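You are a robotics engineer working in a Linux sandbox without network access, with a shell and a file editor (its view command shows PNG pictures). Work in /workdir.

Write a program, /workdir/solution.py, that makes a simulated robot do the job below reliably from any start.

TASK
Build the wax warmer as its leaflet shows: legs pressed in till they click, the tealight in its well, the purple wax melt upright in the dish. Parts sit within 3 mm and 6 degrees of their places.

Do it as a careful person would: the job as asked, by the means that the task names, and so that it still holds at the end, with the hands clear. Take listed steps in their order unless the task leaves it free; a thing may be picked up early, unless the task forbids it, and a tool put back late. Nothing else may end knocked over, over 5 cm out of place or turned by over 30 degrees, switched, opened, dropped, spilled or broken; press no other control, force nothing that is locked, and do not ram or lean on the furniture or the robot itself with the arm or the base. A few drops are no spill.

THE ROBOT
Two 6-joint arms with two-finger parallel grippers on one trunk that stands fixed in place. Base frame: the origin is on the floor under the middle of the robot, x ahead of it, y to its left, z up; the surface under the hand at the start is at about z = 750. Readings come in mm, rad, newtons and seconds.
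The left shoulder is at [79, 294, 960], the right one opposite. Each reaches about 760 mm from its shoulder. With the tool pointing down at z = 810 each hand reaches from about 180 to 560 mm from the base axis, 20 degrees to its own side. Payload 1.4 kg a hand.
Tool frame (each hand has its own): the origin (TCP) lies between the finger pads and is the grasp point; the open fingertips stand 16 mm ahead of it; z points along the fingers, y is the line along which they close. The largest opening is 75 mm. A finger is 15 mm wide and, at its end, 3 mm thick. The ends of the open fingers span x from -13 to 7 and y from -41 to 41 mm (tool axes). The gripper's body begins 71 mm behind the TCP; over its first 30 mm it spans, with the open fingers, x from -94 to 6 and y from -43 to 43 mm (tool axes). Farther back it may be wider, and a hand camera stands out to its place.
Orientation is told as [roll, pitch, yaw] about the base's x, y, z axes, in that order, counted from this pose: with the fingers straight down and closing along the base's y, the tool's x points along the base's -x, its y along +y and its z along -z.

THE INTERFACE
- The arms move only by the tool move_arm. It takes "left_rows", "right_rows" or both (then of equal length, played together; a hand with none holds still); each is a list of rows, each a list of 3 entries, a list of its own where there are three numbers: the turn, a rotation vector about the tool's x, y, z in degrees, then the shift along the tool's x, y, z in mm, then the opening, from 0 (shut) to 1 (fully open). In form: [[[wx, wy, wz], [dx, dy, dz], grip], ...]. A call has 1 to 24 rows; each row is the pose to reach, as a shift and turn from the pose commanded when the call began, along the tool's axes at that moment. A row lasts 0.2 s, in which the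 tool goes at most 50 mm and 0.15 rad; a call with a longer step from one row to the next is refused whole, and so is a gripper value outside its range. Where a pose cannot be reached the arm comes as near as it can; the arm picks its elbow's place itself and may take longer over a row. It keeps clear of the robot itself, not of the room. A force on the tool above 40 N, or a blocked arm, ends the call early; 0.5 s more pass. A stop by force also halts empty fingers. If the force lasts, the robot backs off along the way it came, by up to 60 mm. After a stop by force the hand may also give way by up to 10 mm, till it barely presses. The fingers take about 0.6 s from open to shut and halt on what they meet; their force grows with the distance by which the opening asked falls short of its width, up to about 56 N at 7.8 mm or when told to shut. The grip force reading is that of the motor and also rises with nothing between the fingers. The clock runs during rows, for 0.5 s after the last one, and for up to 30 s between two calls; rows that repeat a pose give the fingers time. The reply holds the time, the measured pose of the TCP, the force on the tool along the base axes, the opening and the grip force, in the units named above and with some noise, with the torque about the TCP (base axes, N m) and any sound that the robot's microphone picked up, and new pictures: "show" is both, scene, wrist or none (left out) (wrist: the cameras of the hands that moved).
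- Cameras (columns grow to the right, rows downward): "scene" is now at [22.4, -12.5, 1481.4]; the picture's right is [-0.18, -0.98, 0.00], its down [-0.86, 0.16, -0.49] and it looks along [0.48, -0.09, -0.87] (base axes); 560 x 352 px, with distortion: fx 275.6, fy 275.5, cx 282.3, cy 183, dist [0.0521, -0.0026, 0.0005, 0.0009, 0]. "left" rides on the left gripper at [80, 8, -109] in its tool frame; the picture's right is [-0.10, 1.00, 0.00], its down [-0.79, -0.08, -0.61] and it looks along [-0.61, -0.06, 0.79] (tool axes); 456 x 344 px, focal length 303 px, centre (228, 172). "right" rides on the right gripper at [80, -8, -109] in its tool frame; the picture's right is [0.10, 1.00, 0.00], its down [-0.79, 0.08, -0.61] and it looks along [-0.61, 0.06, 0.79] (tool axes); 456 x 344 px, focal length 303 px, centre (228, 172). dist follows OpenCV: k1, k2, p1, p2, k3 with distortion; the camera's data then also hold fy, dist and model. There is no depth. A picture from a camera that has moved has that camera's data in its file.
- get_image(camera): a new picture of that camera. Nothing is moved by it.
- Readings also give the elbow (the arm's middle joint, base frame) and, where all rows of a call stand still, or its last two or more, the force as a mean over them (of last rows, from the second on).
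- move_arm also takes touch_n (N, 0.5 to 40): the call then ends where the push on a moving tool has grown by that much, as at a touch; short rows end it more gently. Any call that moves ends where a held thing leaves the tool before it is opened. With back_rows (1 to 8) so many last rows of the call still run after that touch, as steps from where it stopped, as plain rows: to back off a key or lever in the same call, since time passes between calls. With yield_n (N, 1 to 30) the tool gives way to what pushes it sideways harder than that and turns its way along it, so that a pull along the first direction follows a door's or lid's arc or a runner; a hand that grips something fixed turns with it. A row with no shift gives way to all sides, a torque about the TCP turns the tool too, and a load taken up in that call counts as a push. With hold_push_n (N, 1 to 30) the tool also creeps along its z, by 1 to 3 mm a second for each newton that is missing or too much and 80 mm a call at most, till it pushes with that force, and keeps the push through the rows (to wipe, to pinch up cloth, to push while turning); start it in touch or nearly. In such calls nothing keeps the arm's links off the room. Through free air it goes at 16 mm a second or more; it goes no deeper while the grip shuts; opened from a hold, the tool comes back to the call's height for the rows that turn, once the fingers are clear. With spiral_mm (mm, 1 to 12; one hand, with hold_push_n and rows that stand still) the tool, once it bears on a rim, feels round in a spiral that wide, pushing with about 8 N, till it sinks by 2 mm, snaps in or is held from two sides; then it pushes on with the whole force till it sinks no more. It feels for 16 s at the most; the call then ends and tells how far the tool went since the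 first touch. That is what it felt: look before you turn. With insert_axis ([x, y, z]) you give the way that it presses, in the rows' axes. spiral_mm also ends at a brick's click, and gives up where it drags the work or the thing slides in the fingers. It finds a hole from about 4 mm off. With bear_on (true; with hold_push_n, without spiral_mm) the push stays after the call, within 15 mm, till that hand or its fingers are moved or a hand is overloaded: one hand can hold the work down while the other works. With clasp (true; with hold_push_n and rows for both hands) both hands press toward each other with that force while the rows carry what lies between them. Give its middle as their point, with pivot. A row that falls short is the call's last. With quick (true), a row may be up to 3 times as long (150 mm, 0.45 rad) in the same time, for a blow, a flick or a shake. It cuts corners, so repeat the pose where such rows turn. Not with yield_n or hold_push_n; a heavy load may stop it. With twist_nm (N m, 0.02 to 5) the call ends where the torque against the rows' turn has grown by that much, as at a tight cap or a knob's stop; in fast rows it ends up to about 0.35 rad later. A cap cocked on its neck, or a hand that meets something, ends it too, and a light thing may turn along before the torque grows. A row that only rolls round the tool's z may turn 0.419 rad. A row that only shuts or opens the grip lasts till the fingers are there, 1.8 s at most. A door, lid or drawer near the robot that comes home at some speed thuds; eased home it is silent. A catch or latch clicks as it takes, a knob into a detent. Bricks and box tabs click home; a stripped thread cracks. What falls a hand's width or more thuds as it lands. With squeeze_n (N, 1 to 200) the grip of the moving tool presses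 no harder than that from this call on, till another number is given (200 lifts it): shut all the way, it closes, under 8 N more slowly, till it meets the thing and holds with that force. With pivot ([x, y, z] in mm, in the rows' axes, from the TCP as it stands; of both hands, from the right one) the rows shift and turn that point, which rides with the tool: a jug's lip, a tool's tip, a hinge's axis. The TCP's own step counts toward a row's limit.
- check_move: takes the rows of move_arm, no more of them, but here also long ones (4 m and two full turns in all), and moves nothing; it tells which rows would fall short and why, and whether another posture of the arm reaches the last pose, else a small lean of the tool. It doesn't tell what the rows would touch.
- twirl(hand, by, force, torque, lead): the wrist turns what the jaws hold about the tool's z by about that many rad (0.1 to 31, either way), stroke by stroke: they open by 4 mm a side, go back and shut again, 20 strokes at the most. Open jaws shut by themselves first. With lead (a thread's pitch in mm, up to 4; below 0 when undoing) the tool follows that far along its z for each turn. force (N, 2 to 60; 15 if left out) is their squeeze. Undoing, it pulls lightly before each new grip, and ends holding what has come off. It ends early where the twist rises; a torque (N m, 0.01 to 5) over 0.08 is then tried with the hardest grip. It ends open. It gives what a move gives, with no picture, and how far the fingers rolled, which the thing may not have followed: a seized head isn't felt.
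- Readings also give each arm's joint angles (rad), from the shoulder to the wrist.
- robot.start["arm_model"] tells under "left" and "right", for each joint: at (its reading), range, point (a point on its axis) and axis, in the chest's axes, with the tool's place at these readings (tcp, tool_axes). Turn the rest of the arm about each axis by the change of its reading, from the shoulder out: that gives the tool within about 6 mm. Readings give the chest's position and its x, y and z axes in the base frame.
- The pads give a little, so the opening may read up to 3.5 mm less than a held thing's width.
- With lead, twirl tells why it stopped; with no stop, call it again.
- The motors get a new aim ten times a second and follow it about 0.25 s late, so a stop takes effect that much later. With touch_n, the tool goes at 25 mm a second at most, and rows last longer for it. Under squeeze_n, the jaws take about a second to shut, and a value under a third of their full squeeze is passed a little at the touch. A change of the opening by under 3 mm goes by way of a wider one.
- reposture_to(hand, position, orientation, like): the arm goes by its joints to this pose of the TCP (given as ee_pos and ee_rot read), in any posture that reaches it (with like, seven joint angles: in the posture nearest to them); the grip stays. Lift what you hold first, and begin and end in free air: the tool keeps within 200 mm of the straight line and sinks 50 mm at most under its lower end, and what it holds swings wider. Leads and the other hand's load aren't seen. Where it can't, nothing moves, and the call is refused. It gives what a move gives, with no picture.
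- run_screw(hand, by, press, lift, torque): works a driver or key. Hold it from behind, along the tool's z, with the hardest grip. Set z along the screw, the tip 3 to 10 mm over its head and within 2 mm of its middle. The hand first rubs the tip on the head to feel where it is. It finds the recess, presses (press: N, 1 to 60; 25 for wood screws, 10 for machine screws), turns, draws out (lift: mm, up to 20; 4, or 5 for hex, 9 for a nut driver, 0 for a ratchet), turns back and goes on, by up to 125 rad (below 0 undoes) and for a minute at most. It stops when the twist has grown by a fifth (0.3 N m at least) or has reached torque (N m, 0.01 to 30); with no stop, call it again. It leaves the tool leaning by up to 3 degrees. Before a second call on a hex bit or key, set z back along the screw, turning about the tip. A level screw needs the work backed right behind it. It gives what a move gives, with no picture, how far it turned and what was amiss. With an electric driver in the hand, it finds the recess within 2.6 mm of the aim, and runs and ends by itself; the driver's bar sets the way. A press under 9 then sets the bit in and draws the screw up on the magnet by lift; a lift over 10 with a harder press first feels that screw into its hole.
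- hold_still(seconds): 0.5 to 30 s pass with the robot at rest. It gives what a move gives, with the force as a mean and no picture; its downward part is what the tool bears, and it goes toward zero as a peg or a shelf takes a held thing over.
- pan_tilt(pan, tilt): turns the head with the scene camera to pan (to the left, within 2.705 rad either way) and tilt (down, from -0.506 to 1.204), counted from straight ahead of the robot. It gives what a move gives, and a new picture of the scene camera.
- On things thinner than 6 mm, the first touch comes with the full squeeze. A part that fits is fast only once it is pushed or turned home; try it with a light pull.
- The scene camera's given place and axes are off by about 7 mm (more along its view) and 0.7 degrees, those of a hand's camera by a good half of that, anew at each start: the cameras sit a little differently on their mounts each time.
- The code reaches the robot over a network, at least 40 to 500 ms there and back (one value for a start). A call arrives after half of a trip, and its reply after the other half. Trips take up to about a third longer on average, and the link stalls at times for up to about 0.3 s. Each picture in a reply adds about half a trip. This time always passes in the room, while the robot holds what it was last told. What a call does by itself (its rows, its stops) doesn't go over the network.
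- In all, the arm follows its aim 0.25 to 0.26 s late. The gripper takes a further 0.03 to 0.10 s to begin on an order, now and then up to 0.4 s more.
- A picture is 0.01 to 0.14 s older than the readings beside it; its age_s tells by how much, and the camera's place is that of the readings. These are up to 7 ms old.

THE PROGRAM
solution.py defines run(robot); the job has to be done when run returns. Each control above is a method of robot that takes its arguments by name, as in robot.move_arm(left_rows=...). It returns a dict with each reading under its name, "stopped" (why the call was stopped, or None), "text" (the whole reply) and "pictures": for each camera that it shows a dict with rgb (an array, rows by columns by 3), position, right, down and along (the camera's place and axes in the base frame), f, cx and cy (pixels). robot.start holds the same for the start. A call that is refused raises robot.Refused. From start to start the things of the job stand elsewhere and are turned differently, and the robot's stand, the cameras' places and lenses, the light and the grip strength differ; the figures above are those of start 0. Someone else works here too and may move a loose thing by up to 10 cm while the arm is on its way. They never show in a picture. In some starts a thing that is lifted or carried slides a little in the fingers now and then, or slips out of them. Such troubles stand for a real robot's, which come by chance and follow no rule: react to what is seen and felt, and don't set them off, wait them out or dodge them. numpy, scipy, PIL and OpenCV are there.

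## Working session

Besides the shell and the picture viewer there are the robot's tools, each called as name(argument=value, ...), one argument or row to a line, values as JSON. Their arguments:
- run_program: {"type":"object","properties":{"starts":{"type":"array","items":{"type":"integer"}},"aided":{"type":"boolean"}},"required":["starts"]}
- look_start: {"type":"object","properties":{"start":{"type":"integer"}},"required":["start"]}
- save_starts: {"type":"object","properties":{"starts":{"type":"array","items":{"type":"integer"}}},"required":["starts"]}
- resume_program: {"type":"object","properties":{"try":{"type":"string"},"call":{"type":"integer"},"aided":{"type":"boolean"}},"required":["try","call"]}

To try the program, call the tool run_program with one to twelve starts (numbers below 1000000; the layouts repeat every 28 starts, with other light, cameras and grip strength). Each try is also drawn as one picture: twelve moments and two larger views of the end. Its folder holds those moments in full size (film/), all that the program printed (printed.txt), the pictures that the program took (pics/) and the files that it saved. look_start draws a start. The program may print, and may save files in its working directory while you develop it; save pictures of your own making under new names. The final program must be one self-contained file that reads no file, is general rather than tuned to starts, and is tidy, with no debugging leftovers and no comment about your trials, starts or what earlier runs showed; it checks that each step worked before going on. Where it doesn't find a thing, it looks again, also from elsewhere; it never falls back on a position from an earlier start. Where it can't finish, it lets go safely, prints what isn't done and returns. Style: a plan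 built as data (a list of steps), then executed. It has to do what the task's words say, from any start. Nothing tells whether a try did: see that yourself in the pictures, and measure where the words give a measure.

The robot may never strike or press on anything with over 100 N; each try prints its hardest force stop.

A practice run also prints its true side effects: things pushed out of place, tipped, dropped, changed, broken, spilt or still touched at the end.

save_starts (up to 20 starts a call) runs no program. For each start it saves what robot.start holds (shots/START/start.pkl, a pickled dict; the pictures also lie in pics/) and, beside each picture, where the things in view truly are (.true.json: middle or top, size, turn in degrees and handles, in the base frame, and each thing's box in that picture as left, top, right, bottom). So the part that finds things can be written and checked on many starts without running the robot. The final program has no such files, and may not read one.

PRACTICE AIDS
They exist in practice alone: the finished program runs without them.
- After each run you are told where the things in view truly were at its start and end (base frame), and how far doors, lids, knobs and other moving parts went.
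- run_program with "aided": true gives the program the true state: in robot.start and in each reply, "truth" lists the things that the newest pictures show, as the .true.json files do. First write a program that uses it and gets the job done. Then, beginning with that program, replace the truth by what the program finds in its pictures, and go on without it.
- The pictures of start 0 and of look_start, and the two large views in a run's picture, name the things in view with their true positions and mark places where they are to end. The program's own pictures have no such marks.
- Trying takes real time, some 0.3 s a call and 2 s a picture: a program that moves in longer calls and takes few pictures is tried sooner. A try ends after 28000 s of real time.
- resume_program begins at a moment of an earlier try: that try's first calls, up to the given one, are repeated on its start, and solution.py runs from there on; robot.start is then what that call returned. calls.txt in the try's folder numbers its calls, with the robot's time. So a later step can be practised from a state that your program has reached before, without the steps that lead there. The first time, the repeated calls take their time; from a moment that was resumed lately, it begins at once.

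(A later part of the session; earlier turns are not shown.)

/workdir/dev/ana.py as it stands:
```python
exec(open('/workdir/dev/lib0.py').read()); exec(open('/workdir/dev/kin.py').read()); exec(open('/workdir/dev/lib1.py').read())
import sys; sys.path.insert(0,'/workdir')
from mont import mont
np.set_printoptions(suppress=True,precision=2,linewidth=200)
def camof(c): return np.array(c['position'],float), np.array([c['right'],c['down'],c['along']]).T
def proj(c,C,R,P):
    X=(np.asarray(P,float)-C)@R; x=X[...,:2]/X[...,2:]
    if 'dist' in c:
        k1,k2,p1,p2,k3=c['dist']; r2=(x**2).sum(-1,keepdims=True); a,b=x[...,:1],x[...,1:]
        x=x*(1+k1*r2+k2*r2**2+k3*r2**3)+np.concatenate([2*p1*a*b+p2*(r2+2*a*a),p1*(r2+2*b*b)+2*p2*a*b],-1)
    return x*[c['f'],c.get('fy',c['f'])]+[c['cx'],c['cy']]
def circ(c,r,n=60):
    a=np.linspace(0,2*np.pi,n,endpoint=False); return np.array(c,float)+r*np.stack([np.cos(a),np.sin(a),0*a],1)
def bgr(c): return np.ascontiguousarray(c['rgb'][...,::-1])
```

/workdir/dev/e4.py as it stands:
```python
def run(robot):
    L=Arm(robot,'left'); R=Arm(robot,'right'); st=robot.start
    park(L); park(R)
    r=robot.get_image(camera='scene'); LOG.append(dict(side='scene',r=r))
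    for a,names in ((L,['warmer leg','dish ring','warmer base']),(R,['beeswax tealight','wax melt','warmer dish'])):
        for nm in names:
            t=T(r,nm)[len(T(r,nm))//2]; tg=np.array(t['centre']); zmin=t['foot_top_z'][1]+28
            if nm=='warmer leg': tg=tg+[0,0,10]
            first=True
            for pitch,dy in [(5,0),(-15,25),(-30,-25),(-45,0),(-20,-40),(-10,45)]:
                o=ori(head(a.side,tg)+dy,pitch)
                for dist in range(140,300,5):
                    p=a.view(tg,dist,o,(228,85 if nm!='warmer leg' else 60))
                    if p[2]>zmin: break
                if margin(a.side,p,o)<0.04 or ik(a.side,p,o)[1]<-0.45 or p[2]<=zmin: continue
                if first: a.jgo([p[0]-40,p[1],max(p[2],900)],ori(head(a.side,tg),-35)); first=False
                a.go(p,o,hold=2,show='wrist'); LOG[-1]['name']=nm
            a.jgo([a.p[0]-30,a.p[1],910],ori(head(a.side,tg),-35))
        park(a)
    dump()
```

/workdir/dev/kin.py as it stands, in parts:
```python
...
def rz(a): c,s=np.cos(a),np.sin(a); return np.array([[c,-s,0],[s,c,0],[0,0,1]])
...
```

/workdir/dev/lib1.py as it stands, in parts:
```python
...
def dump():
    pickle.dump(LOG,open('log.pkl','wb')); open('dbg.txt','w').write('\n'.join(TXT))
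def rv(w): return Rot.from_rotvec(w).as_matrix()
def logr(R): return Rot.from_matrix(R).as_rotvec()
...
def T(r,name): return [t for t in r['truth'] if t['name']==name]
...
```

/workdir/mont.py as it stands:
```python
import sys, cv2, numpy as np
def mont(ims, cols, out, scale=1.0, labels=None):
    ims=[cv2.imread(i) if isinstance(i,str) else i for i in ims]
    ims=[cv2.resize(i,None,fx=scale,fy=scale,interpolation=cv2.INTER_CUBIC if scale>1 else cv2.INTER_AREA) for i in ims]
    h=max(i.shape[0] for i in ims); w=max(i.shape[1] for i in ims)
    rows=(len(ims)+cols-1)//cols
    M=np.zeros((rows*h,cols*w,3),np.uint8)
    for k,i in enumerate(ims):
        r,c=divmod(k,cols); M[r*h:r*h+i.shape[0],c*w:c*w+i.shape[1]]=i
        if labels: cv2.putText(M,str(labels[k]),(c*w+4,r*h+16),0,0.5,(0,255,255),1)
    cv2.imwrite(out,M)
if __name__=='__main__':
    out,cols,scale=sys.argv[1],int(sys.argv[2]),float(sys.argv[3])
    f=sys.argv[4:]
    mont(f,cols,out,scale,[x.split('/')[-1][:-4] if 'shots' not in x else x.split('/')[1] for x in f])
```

View /workdir/v/a.png

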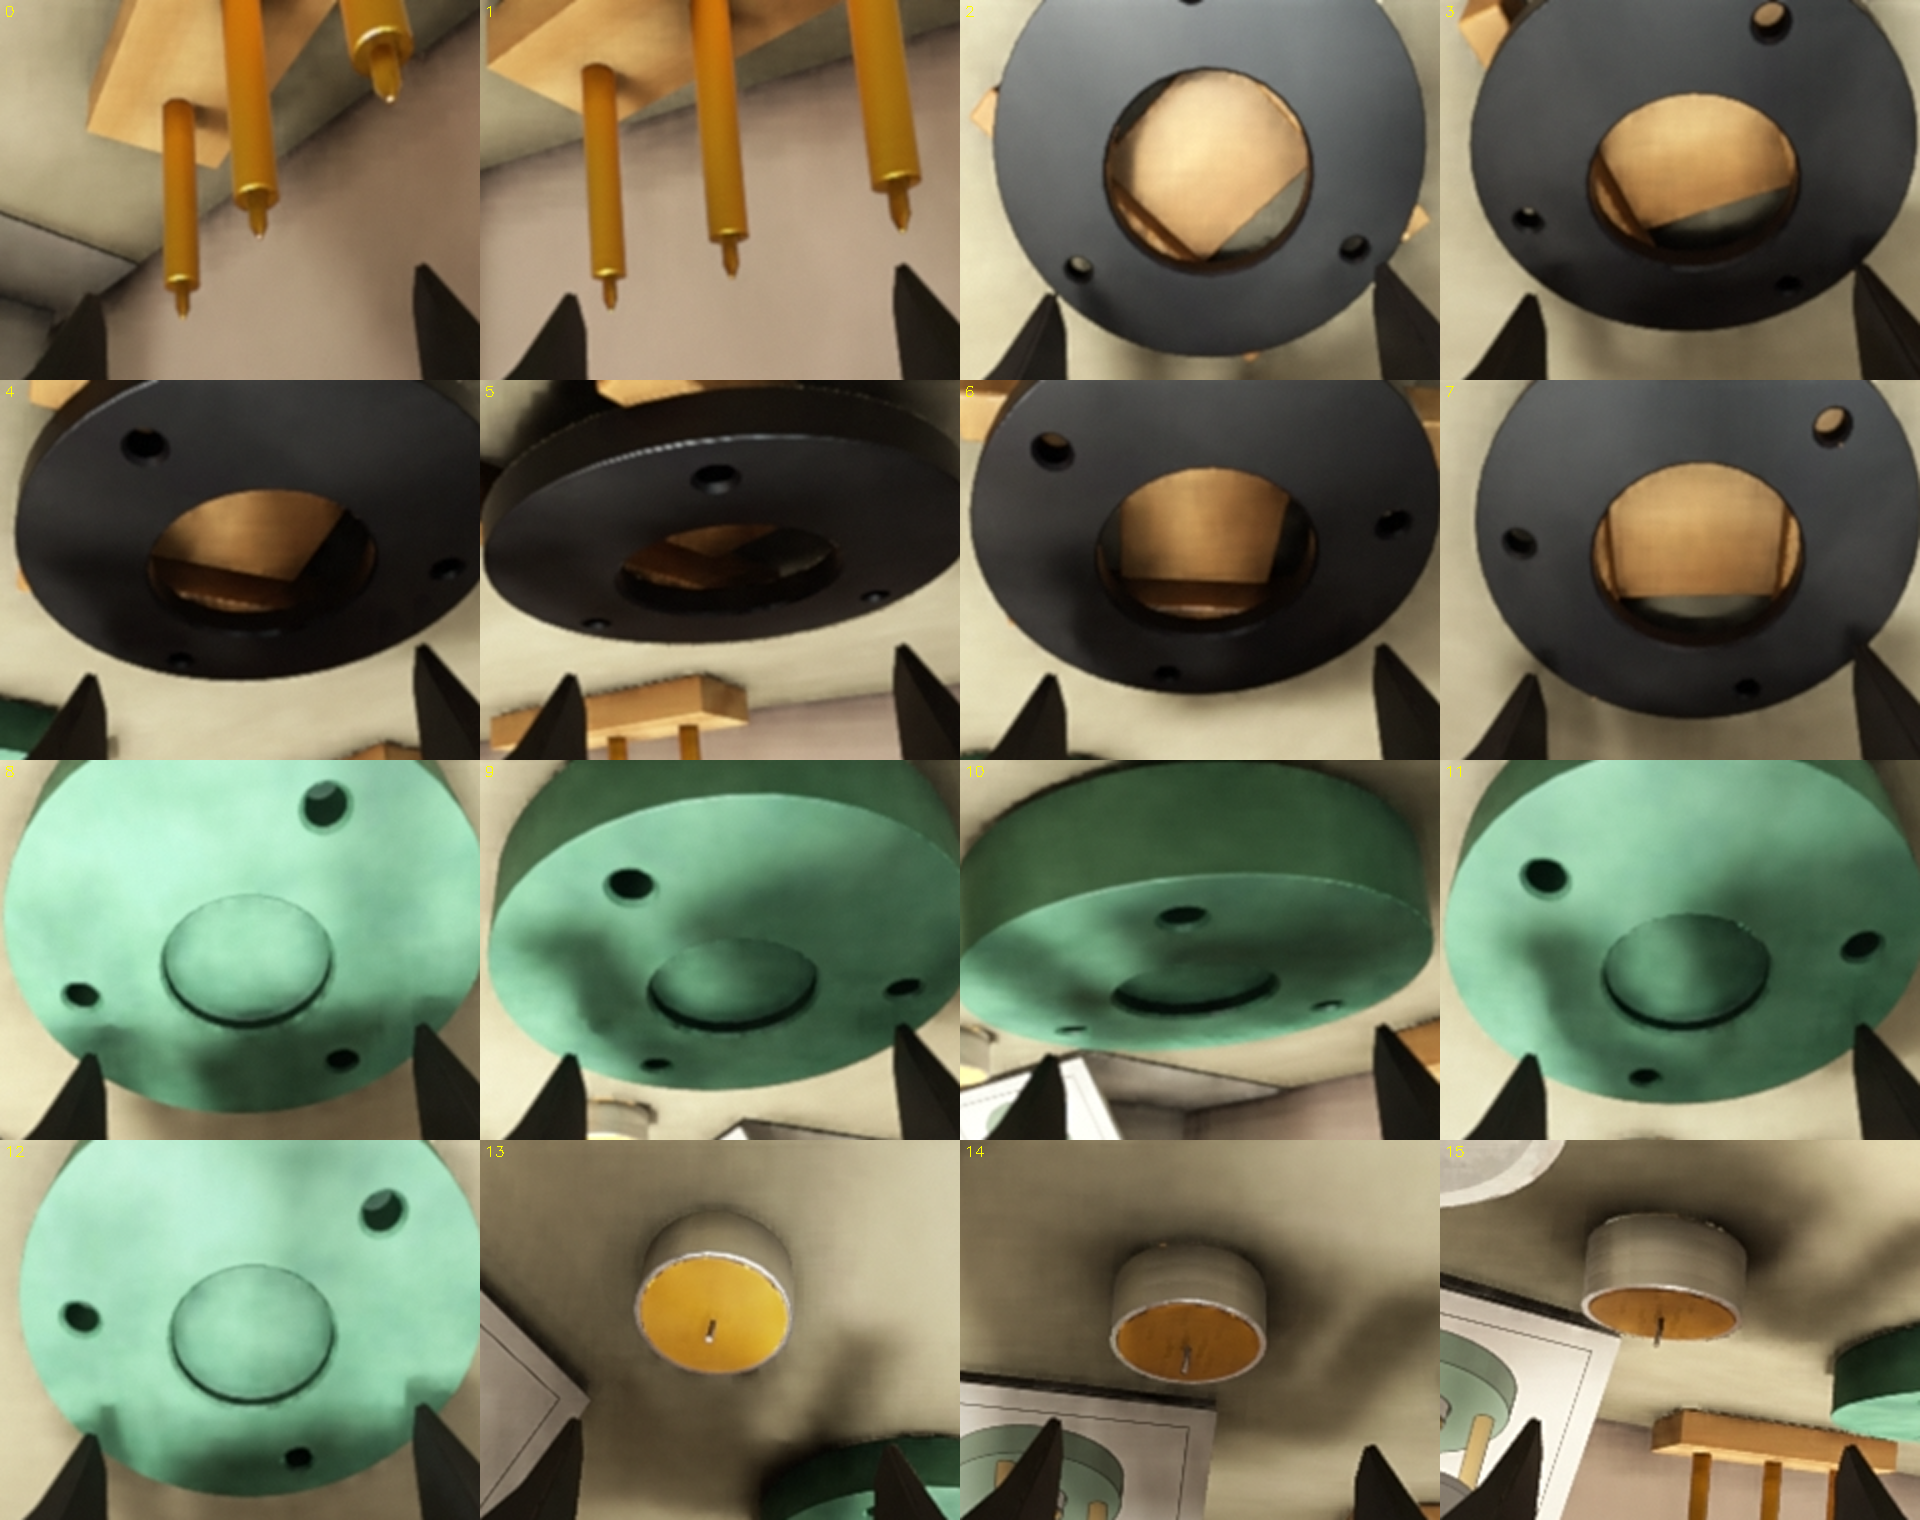

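View /workdir/v/b.png

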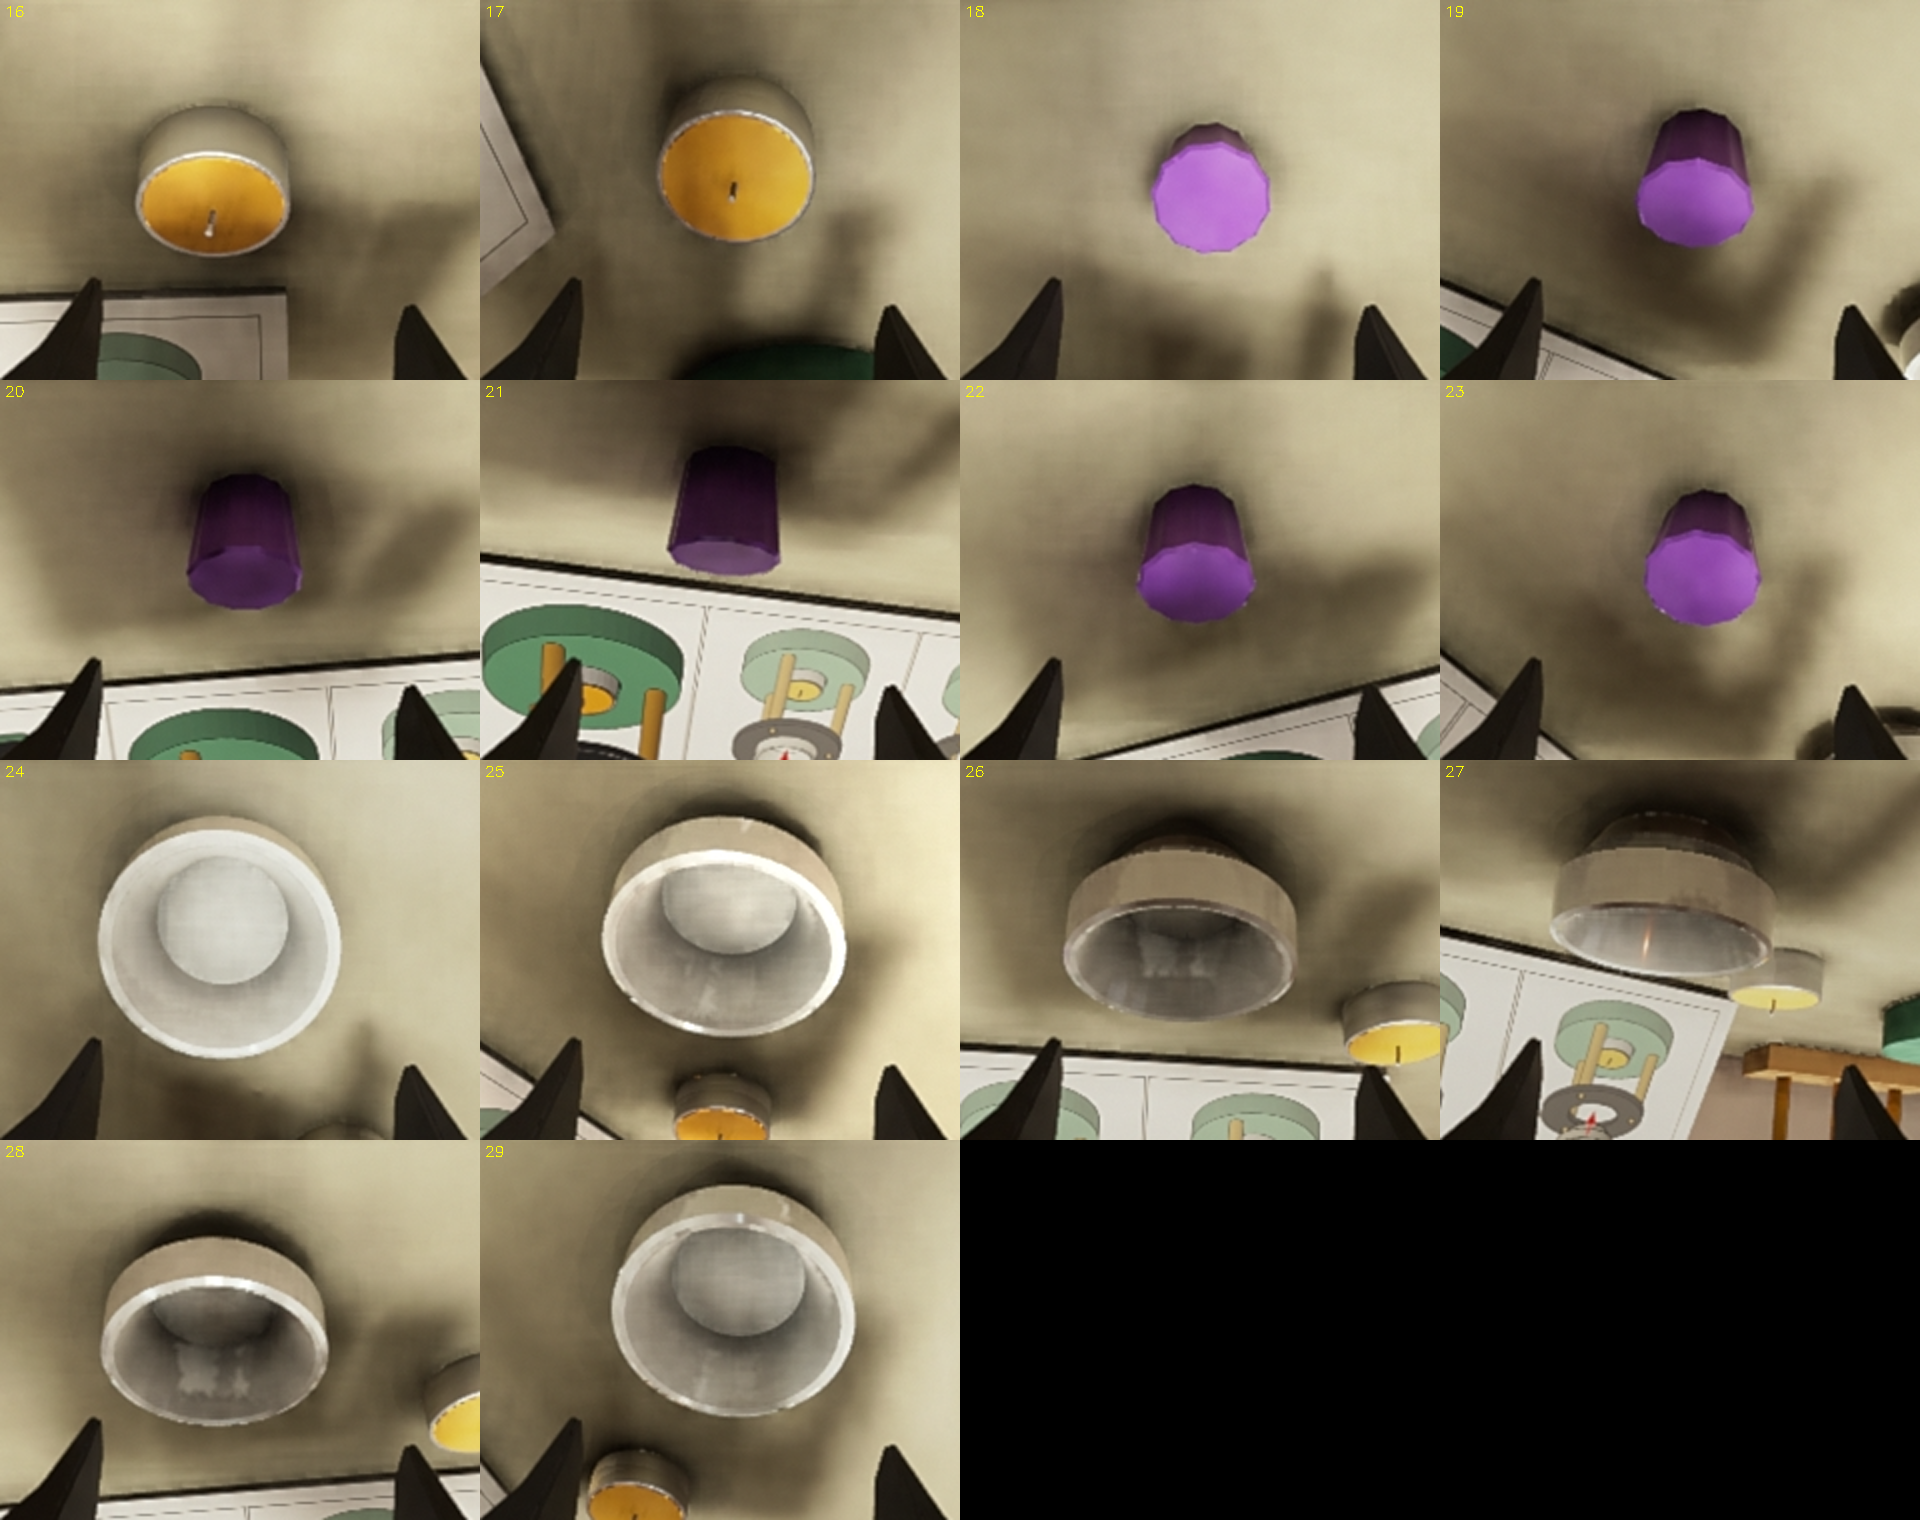

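```bash
cd /workdir; cat > dev/fit0.py <<'E'
exec(open('/workdir/dev/ana.py').read())
from scipy.optimize import least_squares
GREEN=np.array([-1,1,0.])*1.5; DARK=np.array([-.4,-.5,-.1]); PURPLE=np.array([.5,-1,.5]); WAX=np.array([.5,.5,-1]); BRASS=np.array([.5,0,-1.5])*.7; ANY=None; WOOD=np.array([1,-.6,-.4])*1.5
# dims
D=dict(bR=42.,bh=4.,bz=21.,bw=20.,bwz=18.,br=55.,bt=22.,rr=51.,ri=24.,rR=42.,rh=3.5,rz=7.5,rt=8.,wr=18.,wz=15.5,mr=14.7,mb=12.,mz=24.,dr=29.,di=26.,dz=26.,dl=14.,df=17.,dfz=3.,lr=6.,ls=87.,lp=2.3,bph=0.,rph=0.)
def curves(kind,D):
    three=lambda R,ph:[(R*np.cos(np.radians(a+ph)),R*np.sin(np.radians(a+ph))) for a in (0,120,240)]
    if kind=='base': return [('c',0,0,D['br'],D['bt'],GREEN),('c',0,0,D['br'],0,GREEN),('s',0,0,D['br'],2,D['br'],20,GREEN)]+[('c',x,y,D['bh'],D['bz'],DARK) for x,y in three(D['bR'],D['bph'])]+[('far',0,0,D['bw'],D['bwz'],-DARK)]
    if kind=='ring': return [('far',0,0,D['rr'],D['rt'],DARK),('near',0,0,D['rr'],0,DARK),('near',0,0,D['ri'],D['rt'],-DARK)]+[('c',x,y,D['rh'],D['rz'],ANY) for x,y in three(D['rR'],D['rph'])]
    if kind=='tealight': return [('c',0,0,D['wr'],D['wz'],WAX)]
    if kind=='melt': return [('c',0,0,D['mr'],D['mz'],PURPLE),('near',0,0,D['mb'],0,PURPLE),('s',0,0,D['mb'],0,D['mr'],D['mz'],PURPLE)]
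    if kind=='dish': return [('c',0,0,D['dr'],D['dz'],ANY),('near',0,0,D['di'],D['dz'],DARK),('near',0,0,D['dr'],D['dl'],ANY),('far',0,0,D['df'],D['dfz'],ANY)]
    if kind=='leg': return [('s',0,0,D['lr'],14,D['lr'],85,BRASS),('near',0,0,D['lr'],11,BRASS),('wing',0,0,D['lr'],D['ls'],BRASS),('s',0,0,D['lp'],90,D['lp'],93,BRASS)]
    if kind=='block': return [('l',a,b,WOOD) for a,b in [((75,28,22),(-75,28,22)),((-75,28,22),(-75,-28,22)),((-75,-28,22),(75,-28,22)),((75,-28,22),(75,28,22))]]
def solid(kind,P):
    r=np.hypot(P[...,0],P[...,1]); z=P[...,2]
    if kind=='base': return (r<54.7)&(z>0)&(z<np.where(r<21,17,20.5))
    if kind=='ring': return (r<50.7)&(r>24.5)&(z>0.3)&(z<7)
    if kind=='tealight': return (r<19)&(z>0)&(z<15)
    if kind=='melt': return (r<11.3+z/9)&(z>0)&(z<23)
    if kind=='dish': return (r<28.5)&(r>26.5)&(z>14.5)&(z<25.5)
    if kind=='leg': return (r<5.6)&(z>11)&(z<86)
    if kind=='block': return (abs(P[...,0])<74.5)&(abs(P[...,1])<27.5)&(z<21.5)
    if kind=='leaflet': return (abs(P[...,0])<215)&(abs(P[...,1])<100*(1-z/270)+3)&(z<270)
    return z<-1e9
def cpoints(cv,t,eye):
    """points, tangents (inside is to the left seen from above)"""
    if cv[0]=='l':
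        a,b=np.array(cv[1],float),np.array(cv[2],float); return a+t[:,None]*(b-a),np.tile(b-a,(len(t),1))
    if cv[0]=='s':
        _,x,y,r0,z0,r1,z1,_=cv; e=eye-[x,y,z0]; k=(r1-r0)/(z1-z0); rho=np.hypot(e[0],e[1])
        a=np.arctan2(e[1],e[0])+np.sign(t)*np.arccos(np.clip((r0+k*e[2])/rho,-1,1)); f=abs(t)
        r=r0+(r1-r0)*f; P=np.stack([x+r*np.cos(a),y+r*np.sin(a),z0+(z1-z0)*f],1)
        return P,np.sign(t)[:,None]*np.stack([k*np.cos(a),k*np.sin(a),1+0*a],1)
    _,x,y,r,z,_=cv
    return np.stack([x+r*np.cos(t),y+r*np.sin(t),z+0*t],1),np.stack([-np.sin(t),np.cos(t),0*t],1)
def cparams(cv,eye,f):
    px=f/np.linalg.norm(eye)
    if cv[0]=='l': return np.linspace(.06,.94,int(np.linalg.norm(np.subtract(cv[1],cv[2]))*px/6)+2)
    if cv[0]=='s': t=np.linspace(.15,.85,int((cv[6]-cv[4])*px/5)+1); return np.r_[t,-t]
    n=int(np.clip(6.28*cv[3]*px/3.5,10,90)); t=np.arange(n)*2*np.pi/n
    c=np.cos(t-np.arctan2(eye[1]-cv[2],eye[0]-cv[1])); lim=cv[3]/np.hypot(eye[0]-cv[1],eye[1]-cv[2])
    if cv[0]=='far': return t[c<min(lim-.1,0)]
    if cv[0]=='near': return t[c>min(lim+.1,.5)]
    if cv[0]=='wing': return t[(c<0)&(c>-.75)]
    return t
def gripmask(c):
    g=c['rgb'].astype(np.float32); m=np.zeros(g.shape[:2],np.uint8)
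    for poly in ([(125,100),(170,100),(175,250),(456,250),(456,344),(0,344),(0,235)],[(285,100),(330,100),(456,225),(456,344),(285,344)]): cv2.fillPoly(m,[np.array(poly)],1)
    m&=(cv2.blur(g.max(2),(3,3))<60); m[265:]=1
    return cv2.dilate(m,np.ones((7,7),np.uint8))
def samp(img,u): 
    sh=u.shape[:-1]; u=(u.reshape(-1,sh[-1],2)-0.5).astype(np.float32)
    return cv2.remap(img,u[...,0],u[...,1],cv2.INTER_CUBIC,borderMode=cv2.BORDER_REPLICATE).reshape(sh+img.shape[2:])
def measure(c,C,R,objs,D,rng):
    img=c.setdefault('fl',c['rgb'].astype(np.float32)); H,W=img.shape[:2]
    if 'gm' not in c: c['gm']=gripmask(c) if 'dist' not in c else np.zeros((H,W),np.uint8)
    out=[]
    for oi,(kind,p,Ro) in enumerate(objs):
        eye=(C-p)@Ro
        if ((p-C)@R)[2]<60: continue
        for ci,cv in enumerate(curves(kind,D) or []):
            t=cparams(cv,eye,c['f'])
            if not len(t): continue
            P,Tg=cpoints(cv,t,eye); P=P@Ro.T+p; Tg=Tg@Ro.T; Tg/=np.linalg.norm(Tg,axis=1,keepdims=True)
            u=proj(c,C,R,P); d=proj(c,C,R,P+.1*Tg)-u; d/=np.linalg.norm(d,axis=1,keepdims=True); n=np.stack([d[:,1],-d[:,0]],1)
            ok=(u[:,0]>4)&(u[:,0]<W-4)&(u[:,1]>4)&(u[:,1]<H-4)&(((P-C)@R)[:,2]>30)
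            if not ok.any(): continue
            t,P,u,d,n=t[ok],P[ok],u[ok],d[ok],n[ok]
            ok=c['gm'][u[:,1].astype(int),u[:,0].astype(int)]==0
            s=np.r_[np.arange(2,30,2.),np.arange(30,300,4.)]; v=C-P; v/=np.linalg.norm(v,axis=1,keepdims=True); ray=P[:,None]+s[None,:,None]*v[:,None]
            for k2,p2,R2 in objs: ok&=~solid(k2,(ray-p2)@R2).any(1)
            if not ok.any(): continue
            t,u,d,n=t[ok],u[ok],d[ok],n[ok]
            s=np.arange(-rng-1.5,rng+1.6,.5)
            pr=sum(samp(img,u[:,None]+s[None,:,None]*n[:,None]+k*d[:,None]) for k in (-.8,0,.8))/3
            g=pr[:,4:]-pr[:,:-4]; s=s[2:-2]
            g=np.linalg.norm(g,axis=2)/1.7 if cv[-1] is None else g@cv[-1]
            pk=(g[:,1:-1]>=g[:,2:])&(g[:,1:-1]>g[:,:-2])
            sc=np.where(pk,g[:,1:-1]*np.exp(-.5*(s[1:-1]/rng)**2),0); i=sc.argmax(1)+1; a=np.arange(len(i))
            g0,g1,g2=g[a,i-1],g[a,i],g[a,i+1]; off=s[i]+.25*(g0-g2)/np.minimum(g0-2*g1+g2,-1e-6)
            ok=sc.max(1)>7
            if ok.any(): out.append((oi,ci,t[ok],n[ok],(u+off[:,None]*n)[ok],g1[ok]))
    return out
def resid(c,C,R,objs,D,M):
    res=[]; cvs={}
    for oi,ci,t,n,u,g in M:
        kind,p,Ro=objs[oi]
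        if kind not in cvs: cvs[kind]=curves(kind,D)
        P,_=cpoints(cvs[kind][ci],t,(C-p)@Ro)
        res.append(((proj(c,C,R,P@Ro.T+p)-u)*n).sum(1))
    return res
NAMES={'warmer base':'base','beeswax tealight':'tealight','dish ring':'ring','warmer dish':'dish','wax melt':'melt','warmer leg':'leg','leg block':'block','wax warmer leaflet':'leaflet'}
def trueobjs(tr): return [(NAMES[t['name']],np.array(t['centre'][:2]+[t['foot_top_z'][0]]),rz(np.radians(t['yaw']))) for t in tr if t['name'] in NAMES]
def coarse(c,C,R,objs):
    img=cv2.GaussianBlur(c['rgb'].astype(np.float32),(0,0),1.5); H,W=img.shape[:2]; gm=gripmask(c)
    lg=np.log(img+8); best=np.zeros((61,61))
    maps={'base':np.clip((lg[...,1]-lg[...,0])/.2,0,1),'ring':np.clip((130-img.max(2))/40,0,1)*(abs(lg[...,2]-lg[...,0])<.3),'melt':np.clip((lg[...,2]-lg[...,1])/.2,0,1),'tealight':np.clip((lg[...,1]-lg[...,2]-.45)/.2,0,1),'leg':np.clip((lg[...,0]-lg[...,2]-1.1)/.3,0,1),'dish':np.clip((lg[...,2]-lg[...,1]+.2)/.1,0,1)}
    for kind,p,Ro in objs:
        if kind not in maps or ((p-C)@R)[2]<60: continue
        r,z0,z1={'base':(55,0,22),'ring':(51,0,8),'melt':(14,0,24),'tealight':(18,15,16),'leg':(6,11,87),'dish':(29,25,26)}[kind]
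        u=proj(c,C,R,np.r_[circ(p+[0,0,z0],r),circ(p+[0,0,z1],r)])
        if abs(u).max()>2000: continue
        m=np.zeros((H+60,W+60),np.uint8); cv2.fillConvexPoly(m,cv2.convexHull((u+30).astype(np.int32)),1)
        t=2*m.astype(np.float32)-cv2.dilate(m,np.ones((13,13),np.uint8))
        best+=cv2.matchTemplate(t,((maps[kind]-.4)*(1-gm)).astype(np.float32),cv2.TM_CCORR)
    j,i=np.unravel_index(best.argmax(),best.shape); dx,dy=30-i,30-j
    a=np.array([0,-90/303,1]); b=a+[dx/303,dy/303,0]; w=np.cross(b,a)/np.linalg.norm(a)/np.linalg.norm(b)
    return R@rv(w)
def fitpose(c,objs,D):
    C0,Rc0=camof(c); R1=coarse(c,C0,Rc0,objs); x=np.r_[0,0,0,logr(R1@Rc0.T)]
    pose=lambda x:(C0+x[:3],rv(x[3:])@Rc0)
    for rng in (9,7,5,3,2,2):
        M=measure(c,*pose(x),objs,D,rng)
        if not M: return None
        f=lambda x:np.r_[np.concatenate(resid(c,*pose(x),objs,D,M)),x[:3]/8,x[3:]/.08]
        x=least_squares(f,x,loss='cauchy',f_scale=rng/4,x_scale=[1,1,1,.005,.005,.005],max_nfev=6).x
    return pose(x),M,f(x)[:-6]
def draw(c,C,R,objs,D,M,k=2):
    im=cv2.resize(bgr(c),None,fx=k,fy=k,interpolation=cv2.INTER_CUBIC)
    for (oi,ci,t,n,u,g),r in zip(M,resid(c,C,R,objs,D,M)):
        for a,b,rr in zip(u,n,r): cv2.circle(im,tuple(((a+b*rr)*k).astype(int)),1,(0,255,0) if abs(rr)<.5 else (0,0,255),-1)
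    return im
E
cat > dev/f1.py <<'E'
exec(open('/workdir/dev/fit0.py').read())
L=pickle.load(open('runs/006_start8/log.pkl','rb'))
objs=trueobjs([l for l in L if l['side']=='scene'][0]['r']['truth'])
P=[l for l in L if l['side']!='scene' and l['r'].get('pictures')]
ims=[]
for l in [P[0],P[5],P[17],P[22]]:
    c=l['r']['pictures'][l['side']]; t0=time.time(); (C,R),M,r=fitpose(c,objs,D); print(time.time()-t0,len(r),np.median(abs(r)),C-c['position'],np.degrees(logr(R@camof(c)[1].T)))
    ims.append(draw(c,C,R,objs,D,M)[:480])
mont(ims,2,'v/a.png')
E
python3 dev/f1.py
```

```text
0.5291848182678223 201 0.2837212984127093 [14.   -4.38 -0.14] [2.63 1.74 0.82]
0.7638812065124512 285 0.4496389179694299 [14.41  4.57  2.73] [2.04 2.   0.45]
0.6160945892333984 264 0.3064474850333825 [ 2.14 -9.11  0.12] [0.46 1.15 0.85]
0.5345776081085205 168 0.31819675018894555 [ 4.98 -6.27  0.54] [-0.74  1.11  1.1 ]
```

View /workdir/v/a.png

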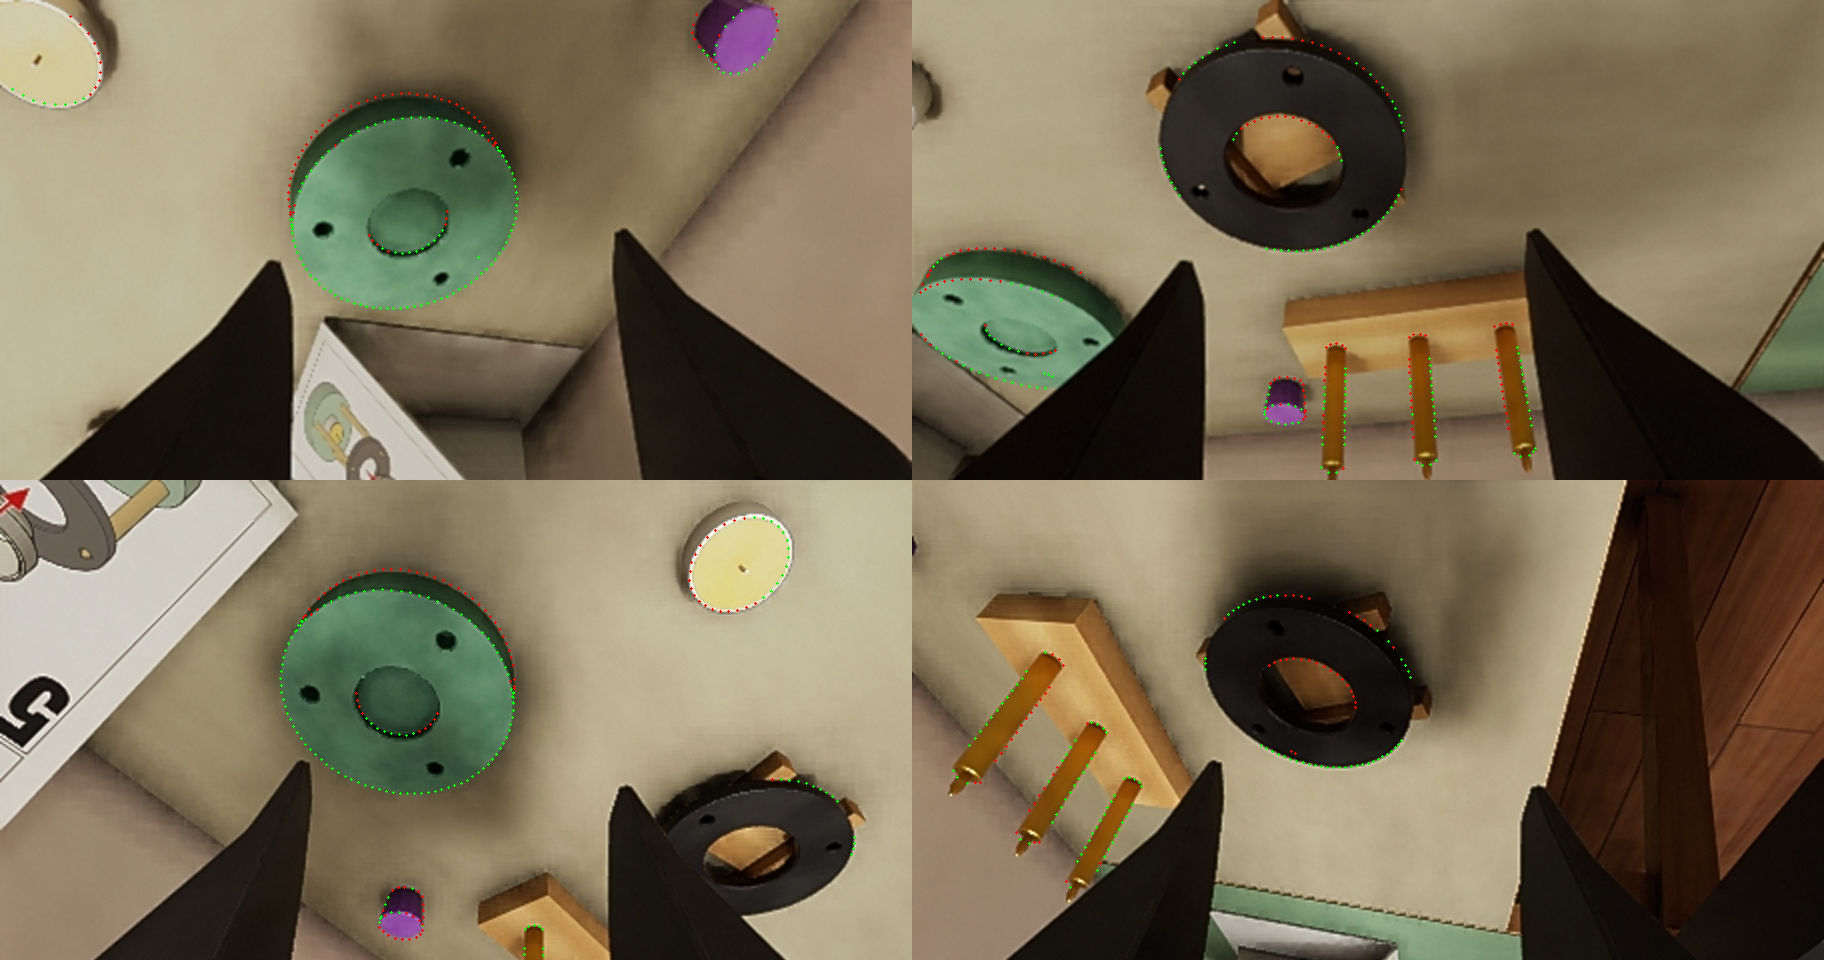

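```bash
cd /workdir; cat > dev/f2.py <<'E'
exec(open('/workdir/dev/fit0.py').read())
L=pickle.load(open('runs/008_start14/log.pkl','rb'))
tr=[l for l in L if l['side']=='scene'][0]['r']['truth']; print([t['name'] for t in tr])
objs=trueobjs(tr)
P=[l for l in L if 'name' in l]
ims=[]
for k,kind,z in [(2,'ring',8),(7,'ring',8),(7,'ring',-8),(8,'base',22),(12,'base',22),(11,'base',22)]:
    l=P[k]; c=l['r']['pictures'][l['side']]; (C,R),M,r=fitpose(c,objs,D)
    o=[o for o in objs if o[0]==kind][0]
    g=np.arange(-60,60,.25); X,Y=np.meshgrid(g,-g); W=np.stack([X,Y,0*X+z],-1)@o[2].T+o[1]
    im=np.clip(samp(bgr(c).astype(np.float32),proj(c,C,R,W))*(1.6 if kind=='ring' else 1),0,255).astype(np.uint8)
    for v in range(0,480,40): im[v,::4]=(0,255,255); im[::4,v]=(0,255,255)
    ims.append(im)
mont(ims,3,'v/a.png')
E
python3 dev/f2.py
```

```text
['warmer base', 'beeswax tealight', 'dish ring', 'warmer dish', 'wax melt', 'warmer leg', 'warmer leg', 'warmer leg', 'wick pin', 'clamp ring', 'pin block', 'mould tube', 'mould tube', 'mould tube', 'tube block', 'mould tube']
```

View /workdir/v/a.png

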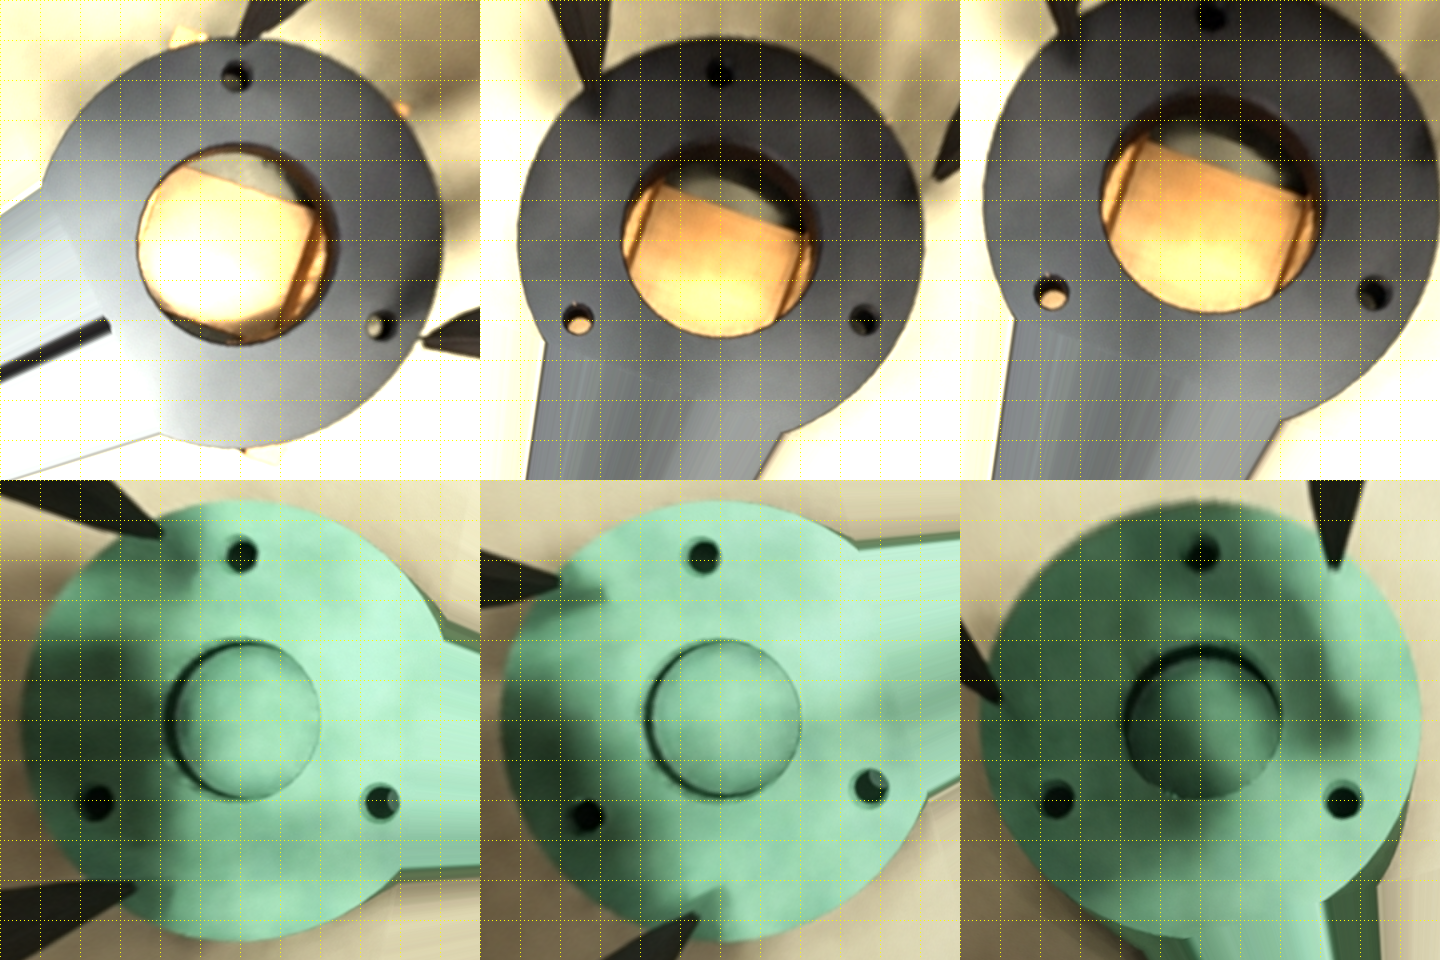

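```bash
cd /workdir; sed -i 's/bR=42.,bh=4.,/bR=41.,bh=4.2,/; s/rR=42./rR=41./; s/bph=0.,rph=0./bph=90.,rph=90./; s/(.c.,0,0,D\[.br.\],0,GREEN),//' dev/fit0.py
cat > dev/f3.py <<'E'
exec(open('/workdir/dev/fit0.py').read())
import multiprocessing as mp
def load(run):
    L=pickle.load(open(f'runs/{run}/log.pkl','rb')); s=int(run.split('start')[1])
    objs=trueobjs(json.load(open(f'shots/{s}/pics/000_scene.true.json'))['things'])
    have=[o[0] for o in objs]
    for l in L:
        for o in trueobjs(l['r']['truth']):
            if o[0] not in have and o[1][1]<400: objs.append(o); have.append(o[0])
    out=[]
    for l in L:
        if l['side']=='scene' or not l['r'].get('pictures'): continue
        c=l['r']['pictures'][l['side']]; r=fitpose(c,objs,D)
        if r is None: continue
        (C,R),M,res=r
        c={k:v for k,v in c.items() if k not in('fl',)}
        out.append(dict(side=l['side'],c=c,C=C,R=R,M=M,res=res,r={k:v for k,v in l['r'].items() if k!='pictures'},p=l['p'],Rc=l['R']))
    return run,objs,out
if __name__=='__main__':
    with mp.Pool(2) as p: data=p.map(load,['006_start0','006_start2','006_start8','006_start14','008_start14'],1)
    pickle.dump(data,open('dev/fits.pkl','wb'))
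    for run,objs,out in data: print(run,[(len(o['res']),round(float(np.mean(abs(o['res'])<.7)),2)) for o in out])
E
OMP_NUM_THREADS=1 python3 dev/f3.py
cat > dev/f4.py <<'E'
exec(open('/workdir/dev/fit0.py').read())
data=pickle.load(open('dev/fits.pkl','rb'))
keys=[k for k in D if k not in('bt','rt','mz','dz','bph','rph')]
nk=len(keys); ni=4
objs_all=[d[1] for d in data]; intr=np.zeros((len(data),2,ni))
def cam(c,v): c=dict(c); c['f']=c['f']+v[0]; c['cx']+=v[1]; c['cy']+=v[2]; c['dist']=[v[3]/100,0,0,0,0]; return c
def mv(o,v): return (o[0],o[1]+[v[0],v[1],0],rz(v[2]/50)@o[2])
oo=[np.zeros((len(o),3)) for o in objs_all]
for it in range(3):
    offs=np.cumsum([nk]+[2*ni+3*len(o) for o in objs_all]); N=offs[-1]; H=np.zeros((N,N)); g=np.zeros(N); keep=[]; allr=[]
    for di,(run,objs,out) in enumerate(data):
        for o in out:
            if len(o['res'])<60 or np.mean(abs(o['res'])<.7)<.55: continue
            si=int(o['side']=='right')
            def f(x):
                D2=dict(D); D2.update({k:D[k]+x[6+i] for i,k in enumerate(keys)})
                return np.concatenate(resid(cam(o['c'],intr[di,si]+x[6+nk:6+nk+ni]),o['C']+x[:3],rv(x[3:6]/200)@o['R'],[mv(ob,oo[di][j]+x[6+nk+ni+3*j:][:3]) for j,ob in enumerate(objs)],D2,o['M']))
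            n=6+nk+ni+3*len(objs); r=f(np.zeros(n)); J=np.stack([(f(np.eye(n)[i]*.01)-r)/.01 for i in range(n)],1)
            w=1/(1+(r/.4)**2)/.5**2; A=J.T@(J*w[:,None]); b=J.T@(w*r); A[:6,:6]+=np.eye(6)*1e-2
            idx=np.r_[np.arange(nk),offs[di]+si*ni+np.arange(ni),offs[di]+2*ni+np.arange(3*len(objs))]
            Ai=np.linalg.inv(A[:6,:6]); H[np.ix_(idx,idx)]+=A[6:,6:]-A[6:,:6]@Ai@A[:6,6:]; g[idx]+=b[6:]-A[6:,:6]@Ai@b[:6]
            keep.append((o,Ai,A[:6,6:],b[:6],idx)); allr.append(r)
    pw=np.ones(N)*.5; pv=np.zeros(N)
    for di in range(len(data)):
        pw[offs[di]:offs[di]+2*ni]=.1; pv[offs[di]:offs[di]+2*ni]=intr[di].ravel(); pw[offs[di]+2*ni:offs[di+1]]=30; pv[offs[di]+2*ni:offs[di+1]]=oo[di].ravel()
    dx=-np.linalg.solve(H+np.diag(pw),g+pw*pv)
    for i,k in enumerate(keys): D[k]+=dx[i]
    for di in range(len(data)): intr[di]+=dx[offs[di]:offs[di]+2*ni].reshape(2,ni); oo[di]+=dx[offs[di]+2*ni:offs[di+1]].reshape(-1,3)
    for o,Ai,B,b,idx in keep:
        x=-Ai@(b+B@dx[idx]); o['C']=o['C']+x[:3]; o['R']=rv(x[3:]/200)@o['R']; o['cov']=Ai
    print(len(keep),np.median(abs(np.concatenate(allr))))
print({k:round(float(v),2) for k,v in D.items()}); print(intr.reshape(len(data),-1)); print(oo[0].T)
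pickle.dump(data,open('dev/fits2.pkl','wb'))
E
OMP_NUM_THREADS=1 python3 dev/f4.py
```

```text
006_start0 [(154, 0.9), (152, 0.88), (197, 0.82), (148, 0.86), (262, 0.79), (316, 0.8), (315, 0.83), (396, 0.74), (155, 0.83), (128, 0.86), (143, 0.9), (153, 0.82), (321, 0.71), (295, 0.82), (340, 0.82), (243, 0.8), (144, 0.78), (211, 0.74), (216, 0.75), (239, 0.73), (232, 0.76), (236, 0.78), (241, 0.76), (291, 0.75), (232, 0.75), (207, 0.75), (208, 0.77), (213, 0.73), (228, 0.82), (207, 0.76), (229, 0.76), (280, 0.81)]
006_start2 [(208, 0.88), (233, 0.85), (220, 0.88), (164, 0.87), (445, 0.76), (445, 0.86), (421, 0.81), (388, 0.81), (193, 0.89), (188, 0.88), (216, 0.89), (164, 0.76), (389, 0.85), (380, 0.89), (404, 0.84), (431, 0.84), (252, 0.8), (232, 0.84), (212, 0.86), (248, 0.81), (207, 0.78), (278, 0.81), (177, 0.84), (300, 0.88), (315, 0.81), (240, 0.83), (197, 0.86), (299, 0.81), (173, 0.76), (258, 0.82), (390, 0.82), (219, 0.93)]
006_start8 [(181, 0.83), (255, 0.79), (195, 0.82), (176, 0.85), (333, 0.8), (333, 0.72), (322, 0.78), (322, 0.78), (239, 0.8), (216, 0.82), (251, 0.82), (227, 0.79), (322, 0.85), (302, 0.83), (283, 0.8), (355, 0.81), (286, 0.85), (269, 0.84), (257, 0.93), (254, 0.81), (254, 0.82), (240, 0.82), (216, 0.88), (337, 0.83), (210, 0.88), (223, 0.88), (316, 0.86), (259, 0.9), (236, 0.83), (209, 0.85), (276, 0.86), (206, 0.79)]
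006_start14 [(308, 0.82), (231, 0.81), (271, 0.74), (331, 0.69), (263, 0.85), (285, 0.75), (290, 0.74), (369, 0.72), (286, 0.75), (277, 0.74), (288, 0.75), (310, 0.69), (194, 0.78), (177, 0.85), (251, 0.8), (359, 0.7), (378, 0.81), (247, 0.86), (325, 0.8), (244, 0.9), (169, 0.76), (191, 0.72), (130, 0.75), (110, 0.75), (372, 0.81), (258, 0.84), (316, 0.82), (249, 0.85), (111, 0.78), (279, 0.78), (121, 0.77), (130, 0.82)]
008_start14 [(114, 0.9), (160, 0.7), (86, 0.92), (72, 0.88), (253, 0.74), (196, 0.64), (159, 0.74), (100, 0.77), (190, 0.74), (226, 0.73), (255, 0.67), (198, 0.76), (165, 0.88), (151, 0.88), (183, 0.79), (258, 0.78), (163, 0.8), (142, 0.89), (154, 0.77), (195, 0.76), (80, 0.88), (157, 0.8), (87, 0.89), (129, 0.78), (207, 0.75), (275, 0.8), (293, 0.78), (341, 0.8), (254, 0.82), (253, 0.81)]
158 0.28726636328708777
158 0.16987160686804806
158 0.1576940244076938
{'bR': 41.01, 'bh': 3.93, 'bz': 21.67, 'bw': 19.14, 'bwz': 18.35, 'br': 54.84, 'bt': 22.0, 'rr': 50.54, 'ri': 24.55, 'rR': 40.98, 'rh': 3.41, 'rz': 7.79, 'rt': 8.0, 'wr': 17.36, 'wz': 16.28, 'mr': 14.46, 'mb': 11.02, 'mz': 24.0, 'dr': 29.15, 'di': 25.95, 'dz': 26.0, 'dl': 13.89, 'df': 17.8, 'dfz': 3.4, 'lr': 5.56, 'ls': 85.87, 'lp': 2.26, 'bph': 90.0, 'rph': 90.0}
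[[ 1.1  -0.12  0.56  0.48  2.22 -0.03 -0.43  0.38]
 [-0.57 -0.09 -0.12  0.24  1.76  0.26 -0.23  0.39]
 [ 1.82 -0.26  0.66  0.21  0.23  0.43 -0.14  0.14]
 [ 1.73  0.19  1.04  0.15  1.29  0.35  0.53  0.31]
 [ 1.11 -0.01  1.83  0.55  0.68  1.17  0.89 -0.14]]
[[ 0.18 -0.18 -0.24 -0.02  0.03  0.68 -0.03  0.04 -0.46  0.  ]
 [ 0.25 -0.33 -0.03  0.01  0.09  0.27 -0.11  0.29 -0.44  0.  ]
 [ 0.1  -0.   -0.08  0.   -0.   -0.   -0.   -0.    0.13  0.  ]]
```

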